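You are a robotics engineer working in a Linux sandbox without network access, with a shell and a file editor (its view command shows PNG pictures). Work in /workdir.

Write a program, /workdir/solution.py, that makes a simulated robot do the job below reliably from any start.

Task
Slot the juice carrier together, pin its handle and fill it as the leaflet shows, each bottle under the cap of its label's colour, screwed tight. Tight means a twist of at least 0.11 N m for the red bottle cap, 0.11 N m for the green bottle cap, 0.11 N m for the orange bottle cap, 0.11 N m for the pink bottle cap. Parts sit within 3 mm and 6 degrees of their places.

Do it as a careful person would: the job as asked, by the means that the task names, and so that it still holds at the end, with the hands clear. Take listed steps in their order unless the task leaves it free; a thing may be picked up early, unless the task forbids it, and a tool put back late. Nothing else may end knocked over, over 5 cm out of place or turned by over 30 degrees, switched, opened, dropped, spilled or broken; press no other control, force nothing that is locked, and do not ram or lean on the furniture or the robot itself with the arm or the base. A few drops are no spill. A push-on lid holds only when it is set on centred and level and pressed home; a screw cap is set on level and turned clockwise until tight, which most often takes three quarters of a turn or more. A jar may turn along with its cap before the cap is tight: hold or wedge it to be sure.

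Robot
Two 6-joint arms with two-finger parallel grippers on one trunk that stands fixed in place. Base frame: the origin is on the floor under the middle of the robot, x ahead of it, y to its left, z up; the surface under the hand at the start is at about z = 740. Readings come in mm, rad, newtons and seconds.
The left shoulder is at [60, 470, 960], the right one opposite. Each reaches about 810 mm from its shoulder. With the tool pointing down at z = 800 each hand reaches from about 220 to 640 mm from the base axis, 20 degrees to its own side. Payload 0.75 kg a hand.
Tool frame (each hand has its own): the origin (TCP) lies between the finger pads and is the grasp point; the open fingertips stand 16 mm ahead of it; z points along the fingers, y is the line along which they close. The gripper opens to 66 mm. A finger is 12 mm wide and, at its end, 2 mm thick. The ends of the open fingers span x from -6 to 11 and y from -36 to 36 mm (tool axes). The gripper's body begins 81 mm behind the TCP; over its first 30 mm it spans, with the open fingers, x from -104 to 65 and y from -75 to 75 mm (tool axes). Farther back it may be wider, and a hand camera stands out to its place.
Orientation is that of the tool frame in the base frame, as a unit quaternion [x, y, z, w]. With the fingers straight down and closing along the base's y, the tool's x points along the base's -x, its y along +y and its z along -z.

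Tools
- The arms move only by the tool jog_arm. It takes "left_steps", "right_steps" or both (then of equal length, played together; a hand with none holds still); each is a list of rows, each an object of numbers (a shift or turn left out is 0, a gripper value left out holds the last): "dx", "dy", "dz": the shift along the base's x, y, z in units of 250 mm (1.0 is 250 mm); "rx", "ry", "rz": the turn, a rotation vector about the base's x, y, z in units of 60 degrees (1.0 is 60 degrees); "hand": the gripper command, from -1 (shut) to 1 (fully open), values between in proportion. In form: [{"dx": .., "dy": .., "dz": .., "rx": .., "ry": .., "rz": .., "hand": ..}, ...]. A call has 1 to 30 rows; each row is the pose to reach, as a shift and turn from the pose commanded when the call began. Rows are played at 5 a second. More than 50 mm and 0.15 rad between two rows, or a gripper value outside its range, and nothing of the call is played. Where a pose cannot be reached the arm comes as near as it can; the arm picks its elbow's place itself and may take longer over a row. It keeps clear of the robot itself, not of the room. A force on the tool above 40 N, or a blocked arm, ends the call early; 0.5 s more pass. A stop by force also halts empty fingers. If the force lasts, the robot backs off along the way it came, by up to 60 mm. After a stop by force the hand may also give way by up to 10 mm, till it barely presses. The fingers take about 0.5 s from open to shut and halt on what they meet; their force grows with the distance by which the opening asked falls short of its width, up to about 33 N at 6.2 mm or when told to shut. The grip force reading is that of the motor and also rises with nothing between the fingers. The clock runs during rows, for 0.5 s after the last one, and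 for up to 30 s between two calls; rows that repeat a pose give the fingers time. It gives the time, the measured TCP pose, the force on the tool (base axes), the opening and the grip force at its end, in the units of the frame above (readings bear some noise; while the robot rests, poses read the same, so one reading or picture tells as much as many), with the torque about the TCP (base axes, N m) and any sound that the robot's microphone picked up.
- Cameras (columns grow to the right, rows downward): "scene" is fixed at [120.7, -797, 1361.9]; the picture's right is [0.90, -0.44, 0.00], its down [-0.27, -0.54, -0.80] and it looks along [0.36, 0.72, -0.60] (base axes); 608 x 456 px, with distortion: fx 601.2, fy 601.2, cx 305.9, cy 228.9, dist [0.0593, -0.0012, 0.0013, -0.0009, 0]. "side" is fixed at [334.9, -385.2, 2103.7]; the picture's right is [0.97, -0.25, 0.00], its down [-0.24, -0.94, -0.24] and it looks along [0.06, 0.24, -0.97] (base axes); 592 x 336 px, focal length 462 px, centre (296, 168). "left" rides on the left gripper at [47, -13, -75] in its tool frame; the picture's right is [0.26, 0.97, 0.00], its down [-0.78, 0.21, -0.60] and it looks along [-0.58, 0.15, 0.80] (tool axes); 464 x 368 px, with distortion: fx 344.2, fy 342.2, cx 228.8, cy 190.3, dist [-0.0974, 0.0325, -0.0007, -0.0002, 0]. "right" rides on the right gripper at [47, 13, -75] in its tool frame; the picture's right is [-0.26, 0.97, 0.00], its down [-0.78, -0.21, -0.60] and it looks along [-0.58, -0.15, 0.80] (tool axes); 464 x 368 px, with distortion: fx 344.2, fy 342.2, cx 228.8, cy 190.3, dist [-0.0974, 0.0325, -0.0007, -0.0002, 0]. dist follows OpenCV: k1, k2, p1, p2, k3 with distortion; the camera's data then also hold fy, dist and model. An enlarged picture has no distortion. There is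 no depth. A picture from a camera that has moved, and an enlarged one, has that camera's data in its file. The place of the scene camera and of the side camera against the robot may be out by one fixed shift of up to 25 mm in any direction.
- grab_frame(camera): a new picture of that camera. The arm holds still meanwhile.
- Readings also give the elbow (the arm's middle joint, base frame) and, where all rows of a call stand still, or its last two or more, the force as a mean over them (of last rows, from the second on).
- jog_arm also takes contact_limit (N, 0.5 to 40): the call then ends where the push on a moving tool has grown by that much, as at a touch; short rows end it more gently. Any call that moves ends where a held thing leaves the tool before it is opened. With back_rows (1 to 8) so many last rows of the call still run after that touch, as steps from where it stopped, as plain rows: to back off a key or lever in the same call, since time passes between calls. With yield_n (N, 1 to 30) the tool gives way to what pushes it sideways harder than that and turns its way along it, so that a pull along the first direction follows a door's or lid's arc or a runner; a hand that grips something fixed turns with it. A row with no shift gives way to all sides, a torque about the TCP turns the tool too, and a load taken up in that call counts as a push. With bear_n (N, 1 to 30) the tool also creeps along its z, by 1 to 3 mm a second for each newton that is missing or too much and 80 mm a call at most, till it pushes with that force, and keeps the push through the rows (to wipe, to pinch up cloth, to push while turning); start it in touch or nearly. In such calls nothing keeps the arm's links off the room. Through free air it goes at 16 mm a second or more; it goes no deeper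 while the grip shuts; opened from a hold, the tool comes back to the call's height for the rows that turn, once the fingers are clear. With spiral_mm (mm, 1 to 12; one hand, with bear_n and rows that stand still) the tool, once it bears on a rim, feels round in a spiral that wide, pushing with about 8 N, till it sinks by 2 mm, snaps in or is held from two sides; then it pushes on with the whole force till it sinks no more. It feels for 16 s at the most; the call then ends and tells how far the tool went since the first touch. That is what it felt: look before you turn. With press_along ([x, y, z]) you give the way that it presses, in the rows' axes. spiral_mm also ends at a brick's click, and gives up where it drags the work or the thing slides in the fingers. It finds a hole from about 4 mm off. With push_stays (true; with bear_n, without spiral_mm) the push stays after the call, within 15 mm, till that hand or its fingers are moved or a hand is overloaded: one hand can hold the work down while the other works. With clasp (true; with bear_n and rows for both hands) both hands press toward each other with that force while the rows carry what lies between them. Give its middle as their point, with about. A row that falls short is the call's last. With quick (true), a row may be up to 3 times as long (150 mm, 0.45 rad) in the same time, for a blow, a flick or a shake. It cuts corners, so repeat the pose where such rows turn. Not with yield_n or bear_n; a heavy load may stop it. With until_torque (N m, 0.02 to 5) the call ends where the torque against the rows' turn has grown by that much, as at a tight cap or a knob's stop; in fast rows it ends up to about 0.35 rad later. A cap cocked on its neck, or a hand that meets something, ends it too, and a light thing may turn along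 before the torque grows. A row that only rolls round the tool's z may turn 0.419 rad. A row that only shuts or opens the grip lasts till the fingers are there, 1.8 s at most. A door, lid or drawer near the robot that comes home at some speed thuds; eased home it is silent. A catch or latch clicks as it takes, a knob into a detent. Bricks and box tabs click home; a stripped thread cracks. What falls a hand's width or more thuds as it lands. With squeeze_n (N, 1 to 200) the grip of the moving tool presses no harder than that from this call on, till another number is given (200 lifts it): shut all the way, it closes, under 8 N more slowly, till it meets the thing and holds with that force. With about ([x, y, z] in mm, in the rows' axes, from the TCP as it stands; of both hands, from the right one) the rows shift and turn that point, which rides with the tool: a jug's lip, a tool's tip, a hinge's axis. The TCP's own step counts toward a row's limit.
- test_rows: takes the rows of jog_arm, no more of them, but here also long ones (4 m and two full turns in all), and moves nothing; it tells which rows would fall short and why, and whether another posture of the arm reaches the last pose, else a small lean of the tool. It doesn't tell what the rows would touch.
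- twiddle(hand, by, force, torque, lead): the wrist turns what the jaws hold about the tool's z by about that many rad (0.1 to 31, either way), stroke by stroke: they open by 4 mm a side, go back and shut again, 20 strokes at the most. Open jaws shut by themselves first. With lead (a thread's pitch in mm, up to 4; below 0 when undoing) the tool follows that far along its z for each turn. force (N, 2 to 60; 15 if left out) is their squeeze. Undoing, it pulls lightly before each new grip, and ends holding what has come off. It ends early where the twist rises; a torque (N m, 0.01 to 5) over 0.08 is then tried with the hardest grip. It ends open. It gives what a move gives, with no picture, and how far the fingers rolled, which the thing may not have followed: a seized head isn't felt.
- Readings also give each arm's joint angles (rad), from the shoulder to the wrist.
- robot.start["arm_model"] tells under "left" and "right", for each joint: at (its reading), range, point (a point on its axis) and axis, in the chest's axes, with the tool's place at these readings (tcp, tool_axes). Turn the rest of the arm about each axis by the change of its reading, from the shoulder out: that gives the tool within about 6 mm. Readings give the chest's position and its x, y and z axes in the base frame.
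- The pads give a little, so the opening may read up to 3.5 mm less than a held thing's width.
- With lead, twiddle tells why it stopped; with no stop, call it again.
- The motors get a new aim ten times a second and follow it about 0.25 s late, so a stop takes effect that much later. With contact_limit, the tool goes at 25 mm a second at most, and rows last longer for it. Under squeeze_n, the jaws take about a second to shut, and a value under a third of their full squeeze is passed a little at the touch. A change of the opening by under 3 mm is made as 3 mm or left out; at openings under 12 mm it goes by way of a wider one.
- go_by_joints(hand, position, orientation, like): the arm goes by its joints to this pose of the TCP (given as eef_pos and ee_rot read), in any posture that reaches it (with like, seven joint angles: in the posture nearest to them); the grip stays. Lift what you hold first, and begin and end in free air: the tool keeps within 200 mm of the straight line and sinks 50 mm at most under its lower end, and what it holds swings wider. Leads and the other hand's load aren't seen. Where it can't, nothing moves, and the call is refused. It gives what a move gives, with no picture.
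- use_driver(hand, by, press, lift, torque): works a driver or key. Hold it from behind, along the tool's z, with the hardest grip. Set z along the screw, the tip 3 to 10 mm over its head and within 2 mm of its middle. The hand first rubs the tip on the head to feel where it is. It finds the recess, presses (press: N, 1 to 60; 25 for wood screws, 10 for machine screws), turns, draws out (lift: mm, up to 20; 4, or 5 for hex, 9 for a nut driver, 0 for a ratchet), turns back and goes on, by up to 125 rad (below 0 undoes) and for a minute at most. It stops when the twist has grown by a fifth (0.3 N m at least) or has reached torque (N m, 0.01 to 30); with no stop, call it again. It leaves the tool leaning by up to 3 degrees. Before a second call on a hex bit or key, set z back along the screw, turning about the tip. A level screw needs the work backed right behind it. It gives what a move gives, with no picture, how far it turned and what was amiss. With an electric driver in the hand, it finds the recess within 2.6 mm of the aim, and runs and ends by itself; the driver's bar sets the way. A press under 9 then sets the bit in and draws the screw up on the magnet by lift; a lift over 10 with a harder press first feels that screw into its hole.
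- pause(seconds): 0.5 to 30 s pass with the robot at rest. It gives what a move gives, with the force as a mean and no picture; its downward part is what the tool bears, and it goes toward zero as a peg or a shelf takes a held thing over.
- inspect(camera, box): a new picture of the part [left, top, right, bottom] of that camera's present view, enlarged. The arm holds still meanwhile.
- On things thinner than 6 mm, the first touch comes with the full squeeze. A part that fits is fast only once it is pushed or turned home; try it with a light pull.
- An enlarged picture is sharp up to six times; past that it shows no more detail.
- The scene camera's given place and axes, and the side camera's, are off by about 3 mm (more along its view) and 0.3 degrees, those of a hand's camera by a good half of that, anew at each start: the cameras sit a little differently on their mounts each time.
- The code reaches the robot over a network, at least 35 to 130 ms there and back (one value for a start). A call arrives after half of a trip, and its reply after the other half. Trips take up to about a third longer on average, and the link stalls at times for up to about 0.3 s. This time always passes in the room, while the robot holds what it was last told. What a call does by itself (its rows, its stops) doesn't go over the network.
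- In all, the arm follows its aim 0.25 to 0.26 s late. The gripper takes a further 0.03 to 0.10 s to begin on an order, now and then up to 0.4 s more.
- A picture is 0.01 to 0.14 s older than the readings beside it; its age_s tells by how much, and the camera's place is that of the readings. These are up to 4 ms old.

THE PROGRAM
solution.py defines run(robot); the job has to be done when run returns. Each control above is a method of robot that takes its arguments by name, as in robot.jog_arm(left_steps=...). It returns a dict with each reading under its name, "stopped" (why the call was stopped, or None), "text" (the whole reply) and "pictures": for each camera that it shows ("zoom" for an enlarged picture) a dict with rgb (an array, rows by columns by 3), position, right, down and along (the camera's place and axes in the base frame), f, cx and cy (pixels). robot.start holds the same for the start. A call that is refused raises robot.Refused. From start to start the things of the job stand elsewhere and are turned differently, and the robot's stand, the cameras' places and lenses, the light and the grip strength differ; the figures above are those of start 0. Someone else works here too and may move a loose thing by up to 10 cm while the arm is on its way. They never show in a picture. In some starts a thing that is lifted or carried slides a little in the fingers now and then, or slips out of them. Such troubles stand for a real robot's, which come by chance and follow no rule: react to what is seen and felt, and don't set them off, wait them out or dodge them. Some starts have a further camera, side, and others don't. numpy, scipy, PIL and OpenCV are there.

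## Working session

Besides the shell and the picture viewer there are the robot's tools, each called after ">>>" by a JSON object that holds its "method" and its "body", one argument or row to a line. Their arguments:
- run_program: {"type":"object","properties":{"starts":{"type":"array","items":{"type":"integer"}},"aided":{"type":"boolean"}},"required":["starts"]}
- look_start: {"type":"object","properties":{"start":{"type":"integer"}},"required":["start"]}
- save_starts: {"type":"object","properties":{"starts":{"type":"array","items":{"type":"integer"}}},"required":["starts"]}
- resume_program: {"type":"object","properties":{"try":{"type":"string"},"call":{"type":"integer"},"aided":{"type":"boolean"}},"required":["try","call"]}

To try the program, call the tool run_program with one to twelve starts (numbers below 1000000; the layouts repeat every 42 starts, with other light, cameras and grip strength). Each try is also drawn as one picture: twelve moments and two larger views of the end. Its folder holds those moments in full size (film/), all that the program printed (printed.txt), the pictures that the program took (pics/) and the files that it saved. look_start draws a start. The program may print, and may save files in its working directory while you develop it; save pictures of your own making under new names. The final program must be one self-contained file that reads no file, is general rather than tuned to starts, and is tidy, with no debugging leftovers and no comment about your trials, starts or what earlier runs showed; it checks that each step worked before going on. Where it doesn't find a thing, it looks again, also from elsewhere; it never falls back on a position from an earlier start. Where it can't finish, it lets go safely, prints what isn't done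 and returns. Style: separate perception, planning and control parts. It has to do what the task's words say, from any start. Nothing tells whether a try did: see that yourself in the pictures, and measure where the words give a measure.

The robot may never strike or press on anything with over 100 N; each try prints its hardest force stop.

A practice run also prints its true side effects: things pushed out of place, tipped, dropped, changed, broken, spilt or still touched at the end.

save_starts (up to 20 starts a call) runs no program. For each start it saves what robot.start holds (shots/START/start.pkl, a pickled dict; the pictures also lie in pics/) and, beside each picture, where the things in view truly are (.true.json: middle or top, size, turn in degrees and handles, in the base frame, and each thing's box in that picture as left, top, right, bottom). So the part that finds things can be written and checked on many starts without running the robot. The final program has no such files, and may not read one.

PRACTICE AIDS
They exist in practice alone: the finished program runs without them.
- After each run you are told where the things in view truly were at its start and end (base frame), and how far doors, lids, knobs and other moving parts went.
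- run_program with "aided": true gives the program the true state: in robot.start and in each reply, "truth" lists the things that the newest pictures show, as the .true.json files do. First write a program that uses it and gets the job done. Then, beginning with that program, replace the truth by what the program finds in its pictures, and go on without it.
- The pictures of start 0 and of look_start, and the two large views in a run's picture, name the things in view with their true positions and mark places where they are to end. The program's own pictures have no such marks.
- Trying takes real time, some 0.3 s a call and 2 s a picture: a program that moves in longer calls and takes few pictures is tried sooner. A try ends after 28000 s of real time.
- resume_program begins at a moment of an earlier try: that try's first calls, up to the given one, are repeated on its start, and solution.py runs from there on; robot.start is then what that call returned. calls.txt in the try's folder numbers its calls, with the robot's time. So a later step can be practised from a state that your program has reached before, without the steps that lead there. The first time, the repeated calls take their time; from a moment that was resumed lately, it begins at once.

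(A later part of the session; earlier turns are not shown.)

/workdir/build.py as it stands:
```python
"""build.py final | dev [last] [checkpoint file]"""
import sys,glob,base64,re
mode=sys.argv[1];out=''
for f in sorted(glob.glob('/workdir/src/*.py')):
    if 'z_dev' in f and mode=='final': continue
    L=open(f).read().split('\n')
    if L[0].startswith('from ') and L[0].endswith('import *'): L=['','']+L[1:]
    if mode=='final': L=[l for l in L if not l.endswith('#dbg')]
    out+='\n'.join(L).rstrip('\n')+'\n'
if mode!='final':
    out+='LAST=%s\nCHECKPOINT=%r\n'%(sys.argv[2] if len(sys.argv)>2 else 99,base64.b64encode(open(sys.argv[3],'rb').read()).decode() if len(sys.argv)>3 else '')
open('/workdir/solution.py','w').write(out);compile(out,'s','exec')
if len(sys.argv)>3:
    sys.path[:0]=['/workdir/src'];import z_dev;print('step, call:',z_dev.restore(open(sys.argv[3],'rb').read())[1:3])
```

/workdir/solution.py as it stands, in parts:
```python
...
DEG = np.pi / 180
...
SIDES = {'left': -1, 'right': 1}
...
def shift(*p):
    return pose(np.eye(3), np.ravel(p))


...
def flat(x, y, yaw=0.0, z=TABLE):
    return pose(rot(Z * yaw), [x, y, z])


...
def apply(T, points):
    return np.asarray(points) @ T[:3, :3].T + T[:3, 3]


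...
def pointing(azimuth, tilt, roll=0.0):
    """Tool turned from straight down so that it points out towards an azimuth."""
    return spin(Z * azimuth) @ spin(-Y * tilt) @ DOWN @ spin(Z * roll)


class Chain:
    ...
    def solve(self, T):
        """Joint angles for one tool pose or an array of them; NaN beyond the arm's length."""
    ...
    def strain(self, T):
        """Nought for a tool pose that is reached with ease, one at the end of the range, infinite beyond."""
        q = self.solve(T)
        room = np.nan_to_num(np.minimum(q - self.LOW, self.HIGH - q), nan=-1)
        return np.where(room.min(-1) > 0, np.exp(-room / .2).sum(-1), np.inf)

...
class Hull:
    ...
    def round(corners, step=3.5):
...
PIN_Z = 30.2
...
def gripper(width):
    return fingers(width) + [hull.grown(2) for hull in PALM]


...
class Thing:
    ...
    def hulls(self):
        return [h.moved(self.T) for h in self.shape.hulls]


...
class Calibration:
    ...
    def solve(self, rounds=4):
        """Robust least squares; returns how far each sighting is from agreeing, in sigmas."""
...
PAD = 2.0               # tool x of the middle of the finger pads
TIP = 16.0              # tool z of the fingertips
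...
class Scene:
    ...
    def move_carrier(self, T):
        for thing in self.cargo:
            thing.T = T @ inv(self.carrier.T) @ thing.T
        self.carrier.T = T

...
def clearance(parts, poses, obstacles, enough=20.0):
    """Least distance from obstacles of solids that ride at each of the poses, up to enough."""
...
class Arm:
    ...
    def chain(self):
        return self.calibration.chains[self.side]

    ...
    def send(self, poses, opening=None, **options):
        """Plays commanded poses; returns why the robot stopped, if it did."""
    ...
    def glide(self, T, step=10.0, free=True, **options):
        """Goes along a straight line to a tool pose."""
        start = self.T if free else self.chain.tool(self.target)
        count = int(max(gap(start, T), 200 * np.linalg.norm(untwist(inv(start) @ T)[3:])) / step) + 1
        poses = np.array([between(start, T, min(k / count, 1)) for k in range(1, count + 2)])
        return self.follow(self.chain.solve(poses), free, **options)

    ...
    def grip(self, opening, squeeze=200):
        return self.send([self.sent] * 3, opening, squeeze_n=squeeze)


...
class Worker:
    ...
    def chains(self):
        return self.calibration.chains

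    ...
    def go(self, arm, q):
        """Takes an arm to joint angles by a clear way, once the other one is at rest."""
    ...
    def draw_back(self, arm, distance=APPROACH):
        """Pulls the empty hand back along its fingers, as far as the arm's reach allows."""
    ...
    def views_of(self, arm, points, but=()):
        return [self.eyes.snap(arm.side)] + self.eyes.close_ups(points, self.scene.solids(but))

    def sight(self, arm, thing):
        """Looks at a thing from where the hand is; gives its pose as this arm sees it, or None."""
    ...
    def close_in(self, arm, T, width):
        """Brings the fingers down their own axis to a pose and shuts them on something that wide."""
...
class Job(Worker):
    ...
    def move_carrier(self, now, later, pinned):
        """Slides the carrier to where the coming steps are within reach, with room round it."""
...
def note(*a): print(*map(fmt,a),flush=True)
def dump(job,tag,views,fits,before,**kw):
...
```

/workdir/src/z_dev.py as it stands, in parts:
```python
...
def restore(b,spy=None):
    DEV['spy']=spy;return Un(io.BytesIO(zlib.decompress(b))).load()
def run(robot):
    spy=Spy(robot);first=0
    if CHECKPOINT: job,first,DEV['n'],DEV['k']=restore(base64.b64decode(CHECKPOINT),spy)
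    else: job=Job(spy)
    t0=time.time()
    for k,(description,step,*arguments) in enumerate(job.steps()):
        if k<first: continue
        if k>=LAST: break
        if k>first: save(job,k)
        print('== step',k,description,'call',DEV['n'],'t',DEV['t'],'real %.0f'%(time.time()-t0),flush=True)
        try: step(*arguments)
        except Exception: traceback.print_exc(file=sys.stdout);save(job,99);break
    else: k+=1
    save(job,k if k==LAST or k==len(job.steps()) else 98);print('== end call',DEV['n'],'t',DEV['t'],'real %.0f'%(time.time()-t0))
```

View /workdir/v/a.png

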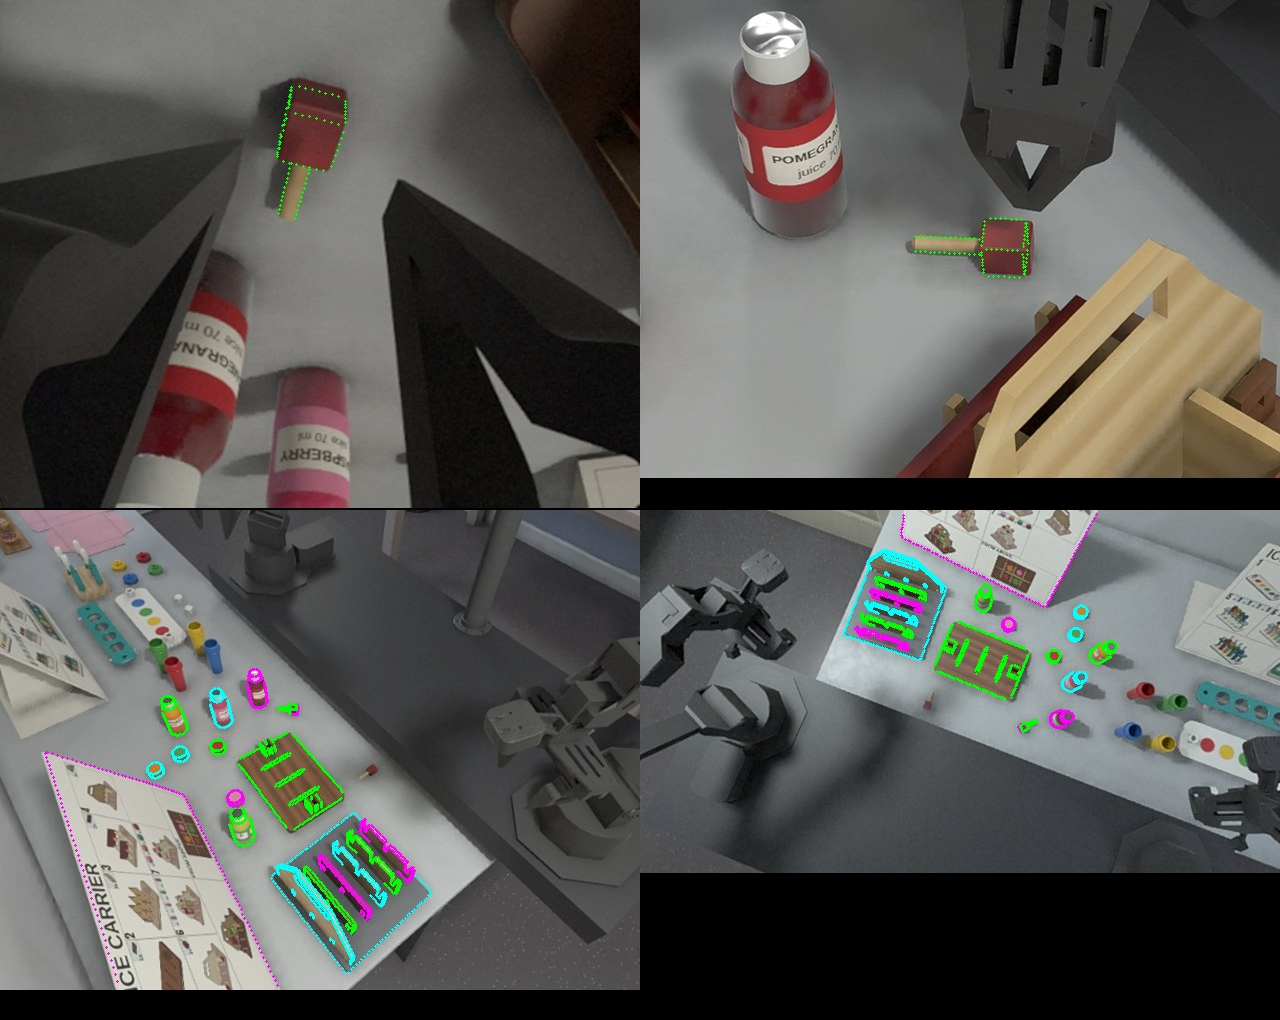

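```bash
cd /workdir; python - <<'EOF'
s=open('build.py').read()
s=s.replace("open('/workdir/solution.py','w')","if len(sys.argv)>4: out+=open(sys.argv[4]).read()\nopen('/workdir/solution.py','w')")
open('build.py','w').write(s)
s=open('src/z_dev.py').read()
s=s.replace("    t0=time.time()\n","    t0=time.time()\n    if 'experiment' in globals(): return experiment(job)\n")
open('src/z_dev.py','w').write(s)
EOF
ls runs/014_start0/*.bin; tail -3 runs/014_start0/calls.txt
cat > t7.py <<'EOF'
from dbg import *
from z_dev import *
job=restore(open('runs/014_start0/ck10.bin','rb').read())[0]
sh=job.scene.carrier.shape;H=sh.hulls[:14]
for tilt in (10,20,30,40,50):
  for flip in (0,1):
    out=[]
    for w in (38.8,66):
        T=shift(84,11.4-w/2+(3 if w>50 else 0),PIN_Z)@pointing(np.pi,tilt*DEG,flip*np.pi)@shift(-PAD,0,-4-TIP)
        out.append([clearance([p],T[None],[h for i,h in enumerate(H) if i not in(1,2,3,4)]).round(1)[0] for p in gripper(w)])
    print(tilt,flip,np.array(out).tolist())
C=flat(368,-99,-71*DEG)
for s in (-1,1):
  for side in SIDES:
    print(s,side,[job.chains[side].strain(C@shift(84*s,-19,PIN_Z)@pointing(np.pi*(s>0),t*DEG,f*np.pi)@shift(-PAD,0,-20)).round(1) for t in (30,45) for f in (0,1)])
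EOF
python t7.py
```

```text
runs/014_start0/ck01.bin
runs/014_start0/ck02.bin
runs/014_start0/ck03.bin
runs/014_start0/ck04.bin
runs/014_start0/ck05.bin
runs/014_start0/ck06.bin
runs/014_start0/ck07.bin
runs/014_start0/ck08.bin
runs/014_start0/ck09.bin
runs/014_start0/ck10.bin
460 606.3 s jog_arm
461 606.3 s grab_frame
462 606.4 s inspect
10 0 [[8.4, 9.2, 13.5, 0.1, 4.8, 20.0], [11.4, 9.3, 13.5, 0.1, 4.8, 20.0]]
10 1 [[9.8, 8.4, 17.6, 20.0, 20.0, -4.7], [9.5, 11.4, 17.6, 20.0, 20.0, -4.2]]
20 0 [[8.4, 16.8, 20.0, 13.0, 20.0, 20.0], [11.4, 16.7, 20.0, 12.0, 20.0, 20.0]]
20 1 [[16.9, 8.4, 20.0, 20.0, 20.0, 0.7], [16.7, 11.4, 20.0, 20.0, 20.0, 0.7]]
30 0 [[8.4, 15.7, 20.0, 20.0, 20.0, 20.0], [11.4, 15.7, 20.0, 20.0, 20.0, 20.0]]
30 1 [[15.7, 8.4, 20.0, 20.0, 20.0, 20.0], [15.7, 11.4, 20.0, 20.0, 20.0, 20.0]]
40 0 [[8.4, 14.4, 20.0, 20.0, 20.0, 20.0], [11.4, 14.4, 20.0, 20.0, 20.0, 20.0]]
40 1 [[14.4, 8.4, 20.0, 20.0, 20.0, 20.0], [14.4, 11.4, 20.0, 20.0, 20.0, 20.0]]
50 0 [[8.4, 13.2, 20.0, 20.0, 20.0, 20.0], [11.4, 13.2, 20.0, 20.0, 20.0, 20.0]]
50 1 [[13.2, 8.4, 20.0, 20.0, 20.0, 20.0], [13.2, 11.4, 20.0, 20.0, 20.0, 20.0]]
-1 left [np.float64(0.9), np.float64(1.2), np.float64(inf), np.float64(inf)]
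-1 right [np.float64(inf), np.float64(inf), np.float64(inf), np.float64(inf)]
1 left [np.float64(inf), np.float64(inf), np.float64(inf), np.float64(inf)]
1 right [np.float64(0.1), np.float64(0.1), np.float64(0.2), np.float64(0.1)]
```

```bash
cd /workdir; cat > exp/x1.py <<'EOF'
def experiment(job):
    sc=job.scene;c=sc.carrier;sc.move_carrier(flat(369,-98,-71*DEG));arm=job.arms['right']
    def tool(w,up,far=0): return c.T@shift(84,11.4+far-w/2,PIN_Z)@pointing(np.pi,20*DEG)@shift(-PAD,0,-up-TIP)
    arm.grip(66);job.go(arm,arm.chain.solve(tool(66,0,2)@shift(0,0,-45)))
    T=job.sight(arm,c);c.T=T
    job.close_in(arm,tool(66,-2,2),0)
    pts=apply(c.T,[[84,-55,20],[84,20,45],[70,-20,30],[98,-20,30]])
    for f in (2,4,8,15,30):
        arm.glide(tool(58,-2),3,free=False,opening=46,squeeze_n=f);arm.send([arm.sent]*6,46,squeeze_n=f)
        note('squeeze',f,arm.width,job.link.readings['right_gripper_force']);dump(job,'sq',job.views_of(arm,pts,[c]),[],[])
        if arm.width<48: break
    arm.grip(56);T=job.sight(arm,c)
    arm.glide(tool(56,4.5,3),3)
    for f in (2,4,8,15,30):
        arm.glide(tool(44,4.5),3,free=False,opening=0,squeeze_n=f);arm.send([arm.sent]*6,0,squeeze_n=f)
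        note('squeeze',f,arm.width,job.link.readings['right_gripper_force']);dump(job,'sq',job.views_of(arm,pts,[c]),[],[])
    arm.grip(50);job.draw_back(arm);job.sight(arm,c)
EOF
python build.py dev 99 runs/014_start0/ck10.bin exp/x1.py; ls -la solution.py
```

```text
step, call: (10, 462)
-rw-r--r-- 1 agent agent 1474167 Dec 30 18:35 solution.py
```

>>> {"method": "resume_program", "body": {
  "try": "014_start0",
  "call": 462,
  "aided": true
}}

```text
start 0: the program ran to its end; ended at 652 s after 51 calls; force stops 0; side effects: none; picture: runs/015_start0/film.png
truly, at the start (base frame, mm): carrier floor middle [427.0, -112.0, 762.0], turned -86.0 degrees; cross board middle [348.0, 137.0, 775.0], turned -93.0 degrees; cross board middle [382.0, 135.0, 775.0], turned -93.0 degrees; cross board middle [416.0, 134.0, 775.0], turned -93.0 degrees; side board middle [450.0, 132.0, 770.0], turned -93.0 degrees; side board middle [484.0, 130.0, 770.0], turned -93.0 degrees; handle board middle [518.0, 129.0, 814.0], turned -93.0 degrees; locking pin middle [284.0, 150.0, 748.0], turned 75.0 degrees; locking pin middle [274.0, 37.0, 748.0], turned 81.0 degrees; pomegranate juice bottle middle [376.0, -278.0, 788.0], turned -139.0 degrees; apple juice bottle middle [569.0, -172.0, 788.0], turned -121.0 degrees; orange juice bottle middle [645.0, -298.0, 788.0], turned 25.0 degrees; raspberry juice bottle middle [543.0, -253.0, 788.0], turned -7.0 degrees; red bottle cap middle [309.0, -254.0, 747.0], turned 153.0 degrees; green bottle cap middle [612.0, -416.0, 747.0], turned 26.0 degrees; orange bottle cap middle [253.0, -120.0, 747.0], turned 63.0 degrees
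truly, at the end (base frame, mm): carrier floor middle [367.0, -99.0, 762.0], turned -72.0 degrees; cross board middle [350.0, -50.0, 778.0], turned -162.0 degrees; cross board middle [367.0, -99.0, 778.0], turned -162.0 degrees; cross board middle [383.0, -149.0, 778.0], turned -162.0 degrees; side board middle [318.0, -115.0, 782.0], turned -71.0 degrees; side board middle [416.0, -83.0, 782.0], turned -71.0 degrees; handle board middle [367.0, -99.0, 826.0], turned -72.0 degrees; locking pin middle [320.0, -26.0, 769.0], turned -74.0 degrees; locking pin middle [386.0, -182.0, 771.0], turned -72.0 degrees; pomegranate juice bottle middle [414.0, -322.0, 788.0], turned -139.0 degrees; apple juice bottle middle [569.0, -172.0, 788.0], turned -121.0 degrees; orange juice bottle middle [645.0, -298.0, 788.0], turned 25.0 degrees; raspberry juice bottle middle [543.0, -253.0, 788.0], turned -7.0 degrees; red bottle cap middle [309.0, -254.0, 747.0], turned 153.0 degrees; green bottle cap middle [612.0, -416.0, 747.0], turned 26.0 degrees; orange bottle cap middle [253.0, -120.0, 747.0], turned 63.0 degrees
#39 c467 sight floor right+scene+side m0.92/2752 [-1.3 0.0 0.4 | 0.1 -0.2 0.1] sd [0.1 0.1 0.1] colour 1
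close_in miss [0.0 0.7 0.1 | -0.1 0.0 -0.1]
squeeze 2 58.50 2.60
#40 c478 sq right+scene
squeeze 4 46.70 3.10
#41 c482 sq right+scene
#42 c486 sight floor right+scene+side m0.87/2217 [1.4 -0.7 -0.2 | -0.1 0.1 -1.7] sd [0.1 0.1 0.1] colour 1
squeeze 2 42.60 4.50
#43 c491 sq right+scene
squeeze 4 42.60 3.50
#44 c495 sq right+scene
squeeze 8 42.60 6.20
#45 c499 sq right+scene
squeeze 15 42.20 16.00
#46 c503 sq right+scene
squeeze 30 42.20 32.20
#47 c507 sq right+scene
#48 c513 sight floor right+scene+side m0.92/2748 [0.4 -0.9 -0.4 | 0.0 0.2 -0.5] sd [0.1 0.1 0.1] colour 1
```

```bash
cd /workdir; ls; wc -l src/*; cat build.py; cat src/a_geometry.py src/b_models.py
```

```text
build.py
cal12.pkl
dbg.py
exp
lay.py
lay2.py
ld.py
mont.py
old
out.sh
pics
runs
shots
show.py
solution.py
src
start0
t1.py
t2.py
t3.py
t4.py
t5.py
t6.py
t7.py
t8.py
v
   191 src/a_geometry.py
   289 src/b_models.py
   317 src/c_vision.py
   207 src/d_find.py
   494 src/e_plan.py
   187 src/f_control.py
   250 src/g_skills.py
   195 src/h_job.py
    63 src/z_dev.py
  2193 total
"""build.py final | dev [last] [checkpoint file]"""
import sys,glob,base64,re
mode=sys.argv[1];out=''
for f in sorted(glob.glob('/workdir/src/*.py')):
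    if 'z_dev' in f and mode=='final': continue
    L=open(f).read().split('\n')
    if L[0].startswith('from ') and L[0].endswith('import *'): L=['','']+L[1:]
    if mode=='final': L=[l for l in L if not l.endswith('#dbg')]
    out+='\n'.join(L).rstrip('\n')+'\n'
if mode!='final':
    out+='LAST=%s\nCHECKPOINT=%r\n'%(sys.argv[2] if len(sys.argv)>2 else 99,base64.b64encode(open(sys.argv[3],'rb').read()).decode() if len(sys.argv)>3 else '')
if len(sys.argv)>4: out+=open(sys.argv[4]).read()
open('/workdir/solution.py','w').write(out);compile(out,'s','exec')
if len(sys.argv)>3:
    sys.path[:0]=['/workdir/src'];import z_dev;print('step, call:',z_dev.restore(open(sys.argv[3],'rb').read())[1:3])
"""Builds the juice carrier, pins its handle, fills it and screws the caps on.

Parts of this file: geometry, models, perception, planning, control, the job.
Lengths are in mm, angles in rad, forces in N.  A pose is a 4 x 4 matrix.
"""
import collections
import itertools

import cv2
import numpy as np
from scipy.spatial import ConvexHull
from scipy.spatial.transform import Rotation

# ======================================================================== geometry

X, Y, Z = np.eye(3)
DEG = np.pi / 180
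TABLE = 740.0
SIDES = {'left': -1, 'right': 1}
OTHER = {'left': 'right', 'right': 'left'}


def unit(v):
    return v / (np.linalg.norm(v, axis=-1, keepdims=True) + 1e-12)


def wrap(angle, period=2 * np.pi):
    return (angle + period / 2) % period - period / 2


def rot(v):
    """Rotation matrix of a rotation vector."""
    return cv2.Rodrigues(np.asarray(v, float))[0]


def rotvec(R):
    return Rotation.from_matrix(R).as_rotvec()


def pose(R, p):
    T = np.eye(4)
    T[:3, :3], T[:3, 3] = R, p
    return T


def shift(*p):
    return pose(np.eye(3), np.ravel(p))


def spin(v):
    return pose(rot(v), 0)


def flat(x, y, yaw=0.0, z=TABLE):
    return pose(rot(Z * yaw), [x, y, z])


def inv(T):
    return pose(T[:3, :3].T, -T[:3, :3].T @ T[:3, 3])


def apply(T, points):
    return np.asarray(points) @ T[:3, :3].T + T[:3, 3]


def twist(x):
    return pose(rot(x[3:]), x[:3])


def untwist(T):
    return np.r_[T[:3, 3], rotvec(T[:3, :3])]


def yaw_of(T):
    return np.arctan2(T[1, 0], T[0, 0])


def lean_of(T):
    return np.arccos(np.clip(T[2, 2], -1, 1))


def gap(A, B):
    return np.linalg.norm(A[:3, 3] - B[:3, 3])


def between(A, B, t):
    R = rot(t * rotvec(B[:3, :3] @ A[:3, :3].T)) @ A[:3, :3]
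    return pose(R, A[:3, 3] + t * (B[:3, 3] - A[:3, 3]))


DOWN = spin(Y * np.pi)


def pointing(azimuth, tilt, roll=0.0):
    """Tool turned from straight down so that it points out towards an azimuth."""
    return spin(Z * azimuth) @ spin(-Y * tilt) @ DOWN @ spin(Z * roll)


class Chain:
    """Kinematics and weight of one arm, from the joint angles as they are read.

    Its errors are the offsets of the six joints, a twist of its foot and a twist of its camera.
    """

    UPPER = np.array([59.55, 0, 300])
    FORE = 300.0
    HAND = 199.8
    LOW = np.array([-1.9, -1.5, 0.5, -2.4, 0.28, -2.95])      # the range that plans keep to
    HIGH = np.array([1.9, 1.15, 2.8, 2.4, 2.1, 2.95])

    def __init__(self, side, errors=np.zeros(18)):
        self.sign = s = SIDES[side]
        self.offsets = errors[:6]
        self.foot = shift(60, -470 * s, 960) @ twist(errors[6:12])
        self.shoulder = self.foot[:3, 3]
        along = unit(np.array([-.5762, -.1531 * s, .8028]))
        down = unit(np.cross(along, [-.2564 * s, .9666, 0]))
        self.mount = pose(np.c_[np.cross(down, along), down, along], [47, 12.6 * s, -76.55]) @ twist(errors[12:])

    def links(self, q):
        """Points on the joint axes, the axes, and the tool's pose."""
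        s, q = self.sign, q + self.offsets
        waist = self.foot[:3, :3] @ rot(Z * s * q[0])
        elbow = self.shoulder + waist @ rot(Y * q[1]) @ self.UPPER
        fore = waist @ rot(Y * (q[1] + q[2]))
        wrist = elbow + fore[:, 2] * self.FORE
        rolled = fore @ rot(Z * s * q[3])
        R = rolled @ rot(Y * q[4]) @ rot(Z * s * q[5])
        points = np.array([self.shoulder, self.shoulder, elbow, wrist, wrist, wrist])
        axes = np.array([s * waist[:, 2], waist[:, 1], waist[:, 1], s * fore[:, 2], rolled[:, 1], s * R[:, 2]])
        return points, axes, pose(R, wrist + R[:, 2] * self.HAND)

    def tool(self, q):
        return self.links(q)[2]

    def jacobian(self, q, point=None):
        points, axes, T = self.links(q)
        return np.c_[np.cross(axes, (T[:3, 3] if point is None else point) - points), axes].T

    def weight(self, q):
        """Joint torques (N m) from the arm's own weight."""
        points, axes, T = self.links(q)
        shoulder, elbow, wrist = points[1:4]
        masses = [(1, .79, .3 * shoulder + .7 * elbow), (2, .32, .65 * elbow + .35 * wrist),
                  (3, .41, .15 * elbow + .85 * wrist), (4, .115, wrist + T[:3, 2] * 40),
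                  (5, .7, wrist + T[:3, 2] * 110 - T[:3, 0] * 10)]
        levers = np.cross(axes, Z)
        return sum((np.arange(6) <= last) * mass * 9.81e-3 * ((centre - points) * levers).sum(1)
                   for last, mass, centre in masses)

    def solve(self, T):
        """Joint angles for one tool pose or an array of them; NaN beyond the arm's length."""
        s, a, b = self.sign, np.linalg.norm(self.UPPER), self.FORE
        T = inv(self.foot) @ T
        x, y, z = np.moveaxis(T[..., :3, 3] - T[..., :3, 2] * self.HAND, -1, 0)
        azimuth, slope, d = np.arctan2(y, x), np.arctan2(np.hypot(x, y), z), np.sqrt(x * x + y * y + z * z)
        with np.errstate(invalid='ignore'):
            upper = slope - np.arccos((a * a + d * d - b * b) / (2 * a * d))
            fore = slope + np.arccos((b * b + d * d - a * a) / (2 * b * d))
        upper = upper - np.arctan2(self.UPPER[0], self.UPPER[2])
        ca, sa, cf, sf = (v[..., None] for v in (np.cos(azimuth), np.sin(azimuth), np.cos(fore), np.sin(fore)))
        outward, across = ca * T[..., 0, :3] + sa * T[..., 1, :3], ca * T[..., 1, :3] - sa * T[..., 0, :3]
        under, along = cf * outward - sf * T[..., 2, :3], sf * outward + cf * T[..., 2, :3]
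        q = [s * azimuth, upper, fore - upper, s * np.arctan2(across[..., 2], under[..., 2]),
             np.arccos(along[..., 2].clip(-1, 1)), s * np.arctan2(along[..., 1], -along[..., 0])]
        return np.stack(q, -1) - self.offsets

    def strain(self, T):
        """Nought for a tool pose that is reached with ease, one at the end of the range, infinite beyond."""
        q = self.solve(T)
        room = np.nan_to_num(np.minimum(q - self.LOW, self.HIGH - q), nan=-1)
        return np.where(room.min(-1) > 0, np.exp(-room / .2).sum(-1), np.inf)

    def joints_read(self, reply, side):
        """Joint angles from a reply, sharpened by its finer reading of the tool's pose."""
        q = np.array(reply[side + '_joint angles'])[[0, 1, 3, 4, 5, 6]]
        T = self.tool(q)
        R = Rotation.from_quat(reply[side + '_ee_rot']).as_matrix()
        miss = np.r_[reply[side + '_eef_pos'] - T[:3, 3], rotvec(R @ T[:3, :3].T)]
        trust = 1 / np.repeat([.12, .0015], 3)
        J = self.jacobian(q) * trust[:, None]
        return q + np.linalg.solve(J.T @ J + np.eye(6) / .00065 ** 2, J.T @ (miss * trust))

    def looking_at(self, target, azimuth, tilt, distance, roll=0.0):
        """Tool pose that brings a point into the part of the picture above the fingers."""
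        T = pointing(azimuth, tilt, roll)
        sight = self.mount[:3, :3] @ unit(np.array([0, -.26, 1]))
        return shift(target - T[:3, :3] @ (self.mount[:3, 3] + distance * sight)) @ T


NOMINAL = {side: Chain(side) for side in SIDES}
from a_geometry import *
# ======================================================================== models


class Hull:
    """A convex solid: its corners, its planes and points along its edges."""

    def __init__(self, corners, planes, points, growth=0.0):
        self.corners, self.planes, self.points, self.growth = corners, planes, points, growth
        self.centre = (corners.min(0) + corners.max(0)) / 2
        self.radius = np.linalg.norm(corners - self.centre, axis=1).max() + 2 * growth

    @staticmethod
    def round(corners, step=3.5):
        corners = np.array(corners, float)
        hull = ConvexHull(corners)
        planes = np.unique(hull.equations.round(5), axis=0)
        points = [corners[hull.vertices]]
        for i, (face, beside) in enumerate(zip(hull.simplices, hull.neighbors)):
            for k, j in enumerate(beside):
                if j > i and hull.equations[i, :3] @ hull.equations[j, :3] < .99:
                    a, b = corners[np.delete(face, k)]
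                    points.append(np.linspace(a, b, int(np.linalg.norm(b - a) / step) + 2)[1:-1])
        return Hull(corners[hull.vertices], planes, np.vstack(points))

    def moved(self, T):
        normals = self.planes[:, :3] @ T[:3, :3].T
        planes = np.c_[normals, self.planes[:, 3] - normals @ T[:3, 3]]
        return Hull(apply(T, self.corners), planes, apply(T, self.points), self.growth)

    def grown(self, by):
        return Hull(self.corners, self.planes - [0, 0, 0, by], self.points, self.growth + by)

    def distance(self, points):
        """Lower bound of the distance of points from the solid, negative inside."""
        return (points @ self.planes[:, :3].T + self.planes[:, 3]).max(-1)


def block(xs, ys, zs, step=3.5):
    return Hull.round(list(itertools.product(xs, ys, zs)), step)


def ring(radius, z, count=12):
    angle = np.arange(count) * 2 * np.pi / count
    return np.c_[radius * np.cos(angle), radius * np.sin(angle), np.full(count, z)]


def turned(profile, step=3.5):
    return Hull.round(np.vstack([ring(r, z) for r, z in profile]), step)


def rod(a, b, radius):
    along = unit(b - a)
    side = unit(np.cross(along, X if abs(along[0]) < .9 else Y))
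    T = pose(np.c_[side, np.cross(along, side), along], a)
    ends = np.vstack([ring(radius, z, 6) for z in (0, np.linalg.norm(b - a))])
    return Hull.round(apply(T, ends), 20)


def edge(a, b, face, other=None, weight=1.0, step=3.0):
    """Marks along an edge: point, direction, normals of the two faces, weight."""
    a, b = np.array(a, float), np.array(b, float)
    length = np.linalg.norm(b - a)
    margin = min(1.0, length / 3)
    count = max(1, round((length - 2 * margin) / step))
    along = (np.arange(count) + .5) / count * (length - 2 * margin) + margin
    rest = np.r_[unit(b - a), face, face if other is None else other, weight]
    return np.c_[a + along[:, None] * unit(b - a), np.tile(rest, (count, 1))]


def box_edges(xs, ys, zs, step=3.0, weight=1.0):
    spans, marks = (xs, ys, zs), []
    for axis, i, j in itertools.product(range(3), (0, 1), (0, 1)):
        u, v = (axis + 1) % 3, (axis + 2) % 3
        ends = np.zeros((2, 3))
        ends[:, axis], ends[:, u], ends[:, v] = spans[axis], spans[u][i], spans[v][j]
        marks.append(edge(*ends, np.eye(3)[u] * (2 * i - 1), np.eye(3)[v] * (2 * j - 1), weight, step))
    return marks


def moved_marks(marks, T):
    turned_vectors = (marks[:, 3:12].reshape(-1, 3) @ T[:3, :3].T).reshape(-1, 9)
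    return np.c_[apply(T, marks[:, :3]), turned_vectors, marks[:, 12]]


class Shape:
    """What a thing looks like (marks on its edges) and what room it takes (hulls).

    The outline of a round part depends on where it is seen from, so such parts
    are kept as lathes: a pose and a profile of (radius, height) about its z.
    """

    def __init__(self, marks, hulls, lathes=()):
        self.fixed = np.vstack([np.zeros((0, 13))] + list(marks))
        self.hulls, self.lathes = list(hulls), list(lathes)
        self.corners = np.vstack([h.corners for h in self.hulls])

    def plus(self, other, T):
        return Shape([self.fixed, moved_marks(other.fixed, T)],
                     self.hulls + [h.moved(T) for h in other.hulls],
                     self.lathes + [(T @ L, profile) for L, profile in other.lathes])

    def marks(self, eye):
        marks = [self.fixed]
        for T, profile in self.lathes:
            e = apply(inv(T), eye)
            for (r0, z0), (r1, z1) in zip(profile, profile[1:]):
                out, up = unit(np.array([z1 - z0, r0 - r1], float))
                cosine = (out * r0 - up * (e[2] - z0)) / (out * np.hypot(e[0], e[1]) + 1e-9)
                if abs(cosine) < 1 and z1 - z0 > 3:
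                    for angle in np.arctan2(e[1], e[0]) + np.array([-1, 1]) * np.arccos(cosine):
                        radial = np.array([np.cos(angle), np.sin(angle), 0])
                        a, b = radial * r0 + Z * z0, radial * r1 + Z * z1
                        marks.append(moved_marks(edge(a, b, unit(e - a), step=2), T))
        return np.vstack(marks)


def rim(radius, z, below, above, weight=1.0):
    """Marks round a circle; its two faces are given as (outward, upward) normals."""
    radial = ring(1, 0, int(radius * 2.5))
    return np.c_[radial * radius + Z * z, np.cross(Z, radial), radial * below[0] + Z * below[1],
                 radial * above[0] + Z * above[1], np.full(len(radial), weight)]


DECK = 16.0             # top of the carrier's floor
PITCH = 52.0            # between slots, and between notches
WALL = 50.0             # height of the cross and side boards
HANDLE_TOP = 138.0
FORK_X, FORK_Y, FORK_TOP = 84.0, 11.4, 44.0
PIN_Z = 30.2
BOTTLE_TOP = 95.5
CAP_TOP = 15.0
RACK_TOP = 13.5
ROUND = ('bottle', 'cap')


def floor_shape():
    marks, hulls = [], [block((-102, 102), (-68, 68), (0, DECK))]
    for s in (-1, 1):
        marks += [edge([-94, s * 68, DECK], [94, s * 68, DECK], Z, s * Y),
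                  edge([s * 102, -60, DECK], [s * 102, 60, DECK], Z, s * X)]
        for x in (-PITCH, 0, PITCH):
            marks += [edge([x + s * 3.2, -33, DECK - 1], [x + s * 3.2, 33, DECK - 1], unit(Z - s * X)),
                      edge([x - 2.5, s * 35.25, DECK - 1], [x + 2.5, s * 35.25, DECK - 1], unit(Z - s * Y),
                           step=1.5)]
        for t in (-1, 1):
            xs, ys = sorted([s * 73, s * 95]), sorted([t * 3.35, t * FORK_Y])
            hulls.append(block(xs, ys, (DECK, FORK_TOP)))
            for (x, i), (y, j) in itertools.product(zip(xs, (-1, 1)), zip(ys, (-1, 1))):
                marks.append(edge([x, y, DECK], [x, y, FORK_TOP - 2], i * X, j * Y))
            x, y = s * FORK_X, t * FORK_Y
            marks += [edge([x - 9, y, FORK_TOP], [x + 9, y, FORK_TOP], Z, t * Y),
                      edge([x - 9, y, DECK], [x + 9, y, DECK], t * Y)]
            for k in (-3.25, 3.25):
                marks += [edge([x - 3, y, PIN_Z + k], [x + 3, y, PIN_Z + k], t * Y, step=1),
                          edge([x + k, y, PIN_Z - 3], [x + k, y, PIN_Z + 3], t * Y, step=1)]
    hulls[0] = block((-102, 102), (-68, 68), (0, DECK - 1))
    return Shape(marks, hulls)


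def board_shape(outlines, solids):
    """A 6 mm board in its x-z plane; outlines run with the wood on their left."""
    marks = []
    for outline in outlines:
        corners = [np.array([x, 0.0, z]) for x, z in outline]
        normals = [np.cross(Y, unit(b - a)) for a, b in zip(corners, corners[1:] + corners[:1])]
        for k, (a, b) in enumerate(zip(corners, corners[1:] + corners[:1])):
            marks += [edge(a + 3 * s * Y, b + 3 * s * Y, s * Y, normals[k]) for s in (-1, 1)]
            if normals[k] @ normals[k - 1] < .7:
                marks.append(edge(a - 3 * Y, a + 3 * Y, normals[k - 1], normals[k], step=1.5))
    return Shape(marks, [Hull.round([(x, y, z) for x, z in solid for y in (-3, 3)]) for solid in solids])


def notches(z, way):
    """Outline of the three notches in the edge at height z, cut upward (1) or downward (-1)."""
    cut = [(-5.25, 0), (-3.25, 4), (-3.25, 25), (3.25, 25), (3.25, 4), (5.25, 0)]
    return [(way * (centre + x), z + way * depth) for centre in (-PITCH, 0, PITCH) for x, depth in cut]


def rectangle(half, low, high):
    return [(-half, low), (half, low), (half, high), (-half, high)]


def cross_shape():
    outline = [(-63, 0), (-35, 0), (-35, -8), (35, -8), (35, 0), (63, 0), (63, WALL - 4), (61, WALL)]
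    outline += notches(WALL, -1) + [(-61, WALL), (-63, WALL - 4)]
    return board_shape([outline], [rectangle(63, 0, WALL), rectangle(35, -8, 0)])


def side_shape():
    return board_shape([[(-63, 0)] + notches(0, 1) + [(63, 0), (63, WALL), (-63, WALL)]],
                       [rectangle(63, 0, WALL)])


def handle_shape():
    top = [(96, 0), (96, WALL), (38, HANDLE_TOP), (-38, HANDLE_TOP), (-96, WALL), (-96, 0)]
    window = rectangle(40, HANDLE_TOP - 38, HANDLE_TOP - 16)[::-1]
    return board_shape([notches(0, 1) + top, window], [top])


def pin_shape():
    """Origin in the middle of the head, shaft along x."""
    T = spin(Y * np.pi / 2)
    profile = [(3, 8), (3, 37)]
    return Shape(box_edges((-8, 8), (-8, 8), (-8, 8), 2),
                 [block((-8, 8), (-8, 8), (-8, 8)), turned(profile + [(2, 39)]).moved(T)], [(T, profile)])


def bottle_shape():
    body, neck = [(19, 0), (19, 66), (13, 80)], [(13, 80), (13, BOTTLE_TOP - 2)]
    marks = [rim(19, 1, (1, 0), (1, 0), .5), rim(13, 80, (1, 0), (1, 0)),
             rim(11.5, BOTTLE_TOP, (.7, .7), (0, 1), .5)]
    return Shape(marks, [turned(body), turned(neck + [(11.5, BOTTLE_TOP)])],
                 [(np.eye(4), body), (np.eye(4), neck)])


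def cap_shape():
    profile = [(15, 0), (15, CAP_TOP - 1)]
    return Shape([rim(15, 0, (1, 0), (1, 0)), rim(14.5, CAP_TOP - .5, (1, 0), (0, 1))],
                 [turned(profile + [(14, CAP_TOP)])], [(np.eye(4), profile)])


def rack_shape():
    return Shape(box_edges((-102.5, 102.5), (-101.5, 101.5), (0, RACK_TOP), 6, .3),
                 [block((-103, 103), (-102, 102), (0, RACK_TOP), 8)])


def leaflet_shape():
    """A sheet that leans back on its stand; origin under the middle of its lower edge."""
    corners = apply(spin(Y * 30 * DEG), [[0, -210, 0], [0, 210, 0], [0, 210, 297], [0, -210, 297]]) + 2 * Z
    face = rot(Y * 30 * DEG) @ -X
    marks = [edge(a, b, face, -face, step=8) for a, b in zip(corners, np.roll(corners, 1, 0))]
    return Shape(marks, [Hull.round(np.vstack([corners, corners[2:] * [1, 1, 0]]), 20)])


SHAPES = {'floor': floor_shape(), 'cross': cross_shape(), 'side': side_shape(), 'handle': handle_shape(),
          'pin': pin_shape(), 'bottle': bottle_shape(), 'cap': cap_shape(), 'rack': rack_shape(),
          'leaflet': leaflet_shape(), 'stranger': Shape([], [turned([(25, 0), (25, 90)], 8)]),
          'stand': Shape([], [block((-100, 160), (-600, 600), (-50, 110), 25)])}

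# Where the boards stand in the rack.
RACK_PLACES = [(kind, shift(0, 34 * k - 85, RACK_TOP if kind == 'cross' else 4.7))
               for k, kind in enumerate(['cross'] * 3 + ['side'] * 2 + ['handle'])]

# Where the parts belong, in the frame of the floor, whose label is on its -y face.
CROSS_PLACES = [flat(x, 0, np.pi / 2, DECK) for x in (-PITCH, 0, PITCH)]
SIDE_PLACES = [flat(0, y, 0, DECK) for y in (-PITCH, PITCH)]
HANDLE_PLACE = flat(0, 0, 0, DECK)
PIN_PLACES = [flat(x, -FORK_Y - 8, np.pi / 2, PIN_Z) for x in (-FORK_X, FORK_X)]
CELLS = {colour: flat(x * PITCH / 2, y * PITCH / 2, -y * np.pi / 2, DECK)
         for colour, x, y in (('orange', -1, 1), ('pink', 1, 1), ('red', -1, -1), ('green', 1, -1))}

# Sections of a finger in the tool's frame: z, least and greatest x, inner and outer face.
FINGER_SECTIONS = [(16, -4, 8, 0, 2), (0, -9, 13, 0, 9.5), (-30, -19.5, 23, 4, 23), (-48, -27, 30, 6.5, 27.5),
                   (-74, -27, 30, 7.5, 27.5)]
FINGERS = [Hull.round([(x, s * y, z) for z, *rest in FINGER_SECTIONS for x in rest[:2] for y in rest[2:]])
           for s in (-1, 1)]
PALM = [Hull.round([*itertools.product((-17, 23), (-76, 76), (-99, -74)), *itertools.product([-36], (-22, 22), (-99, -86))], 5),
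        block((-115, -58), (-26, 26), (-137, -96), 6),
        block((-58, 24), (-28, 28), (-230, -99), 10), block((24, 66), (-36, 36), (-95, -68), 6)]


def fingers(width):
    return [finger.moved(shift(0, s * width / 2, 0)) for s, finger in zip((-1, 1), FINGERS)]


def gripper(width):
    return fingers(width) + [hull.grown(2) for hull in PALM]


def arm_solids(chain, q, width):
    (shoulder, _, elbow, wrist, *_), _, T = chain.links(q)
    links = [rod(shoulder - 130 * Z, shoulder + 30 * Z, 85), rod(shoulder, elbow, 55), rod(elbow, wrist, 42)]
    return links + [hull.moved(T) for hull in fingers(width) + PALM]


class Thing:
    """A thing of the job, or an obstacle, with its pose as last seen."""

    def __init__(self, kind, T, colour=None, shape=None):
        self.kind, self.T, self.colour = kind, T, colour
        self.shape = shape or SHAPES[kind]
        self.loose = kind in ('bottle', 'cap', 'pin')

    def __repr__(self):
        return f'{self.colour} {self.kind}' if self.colour else self.kind

    def hulls(self):
        return [h.moved(self.T) for h in self.shape.hulls]
```

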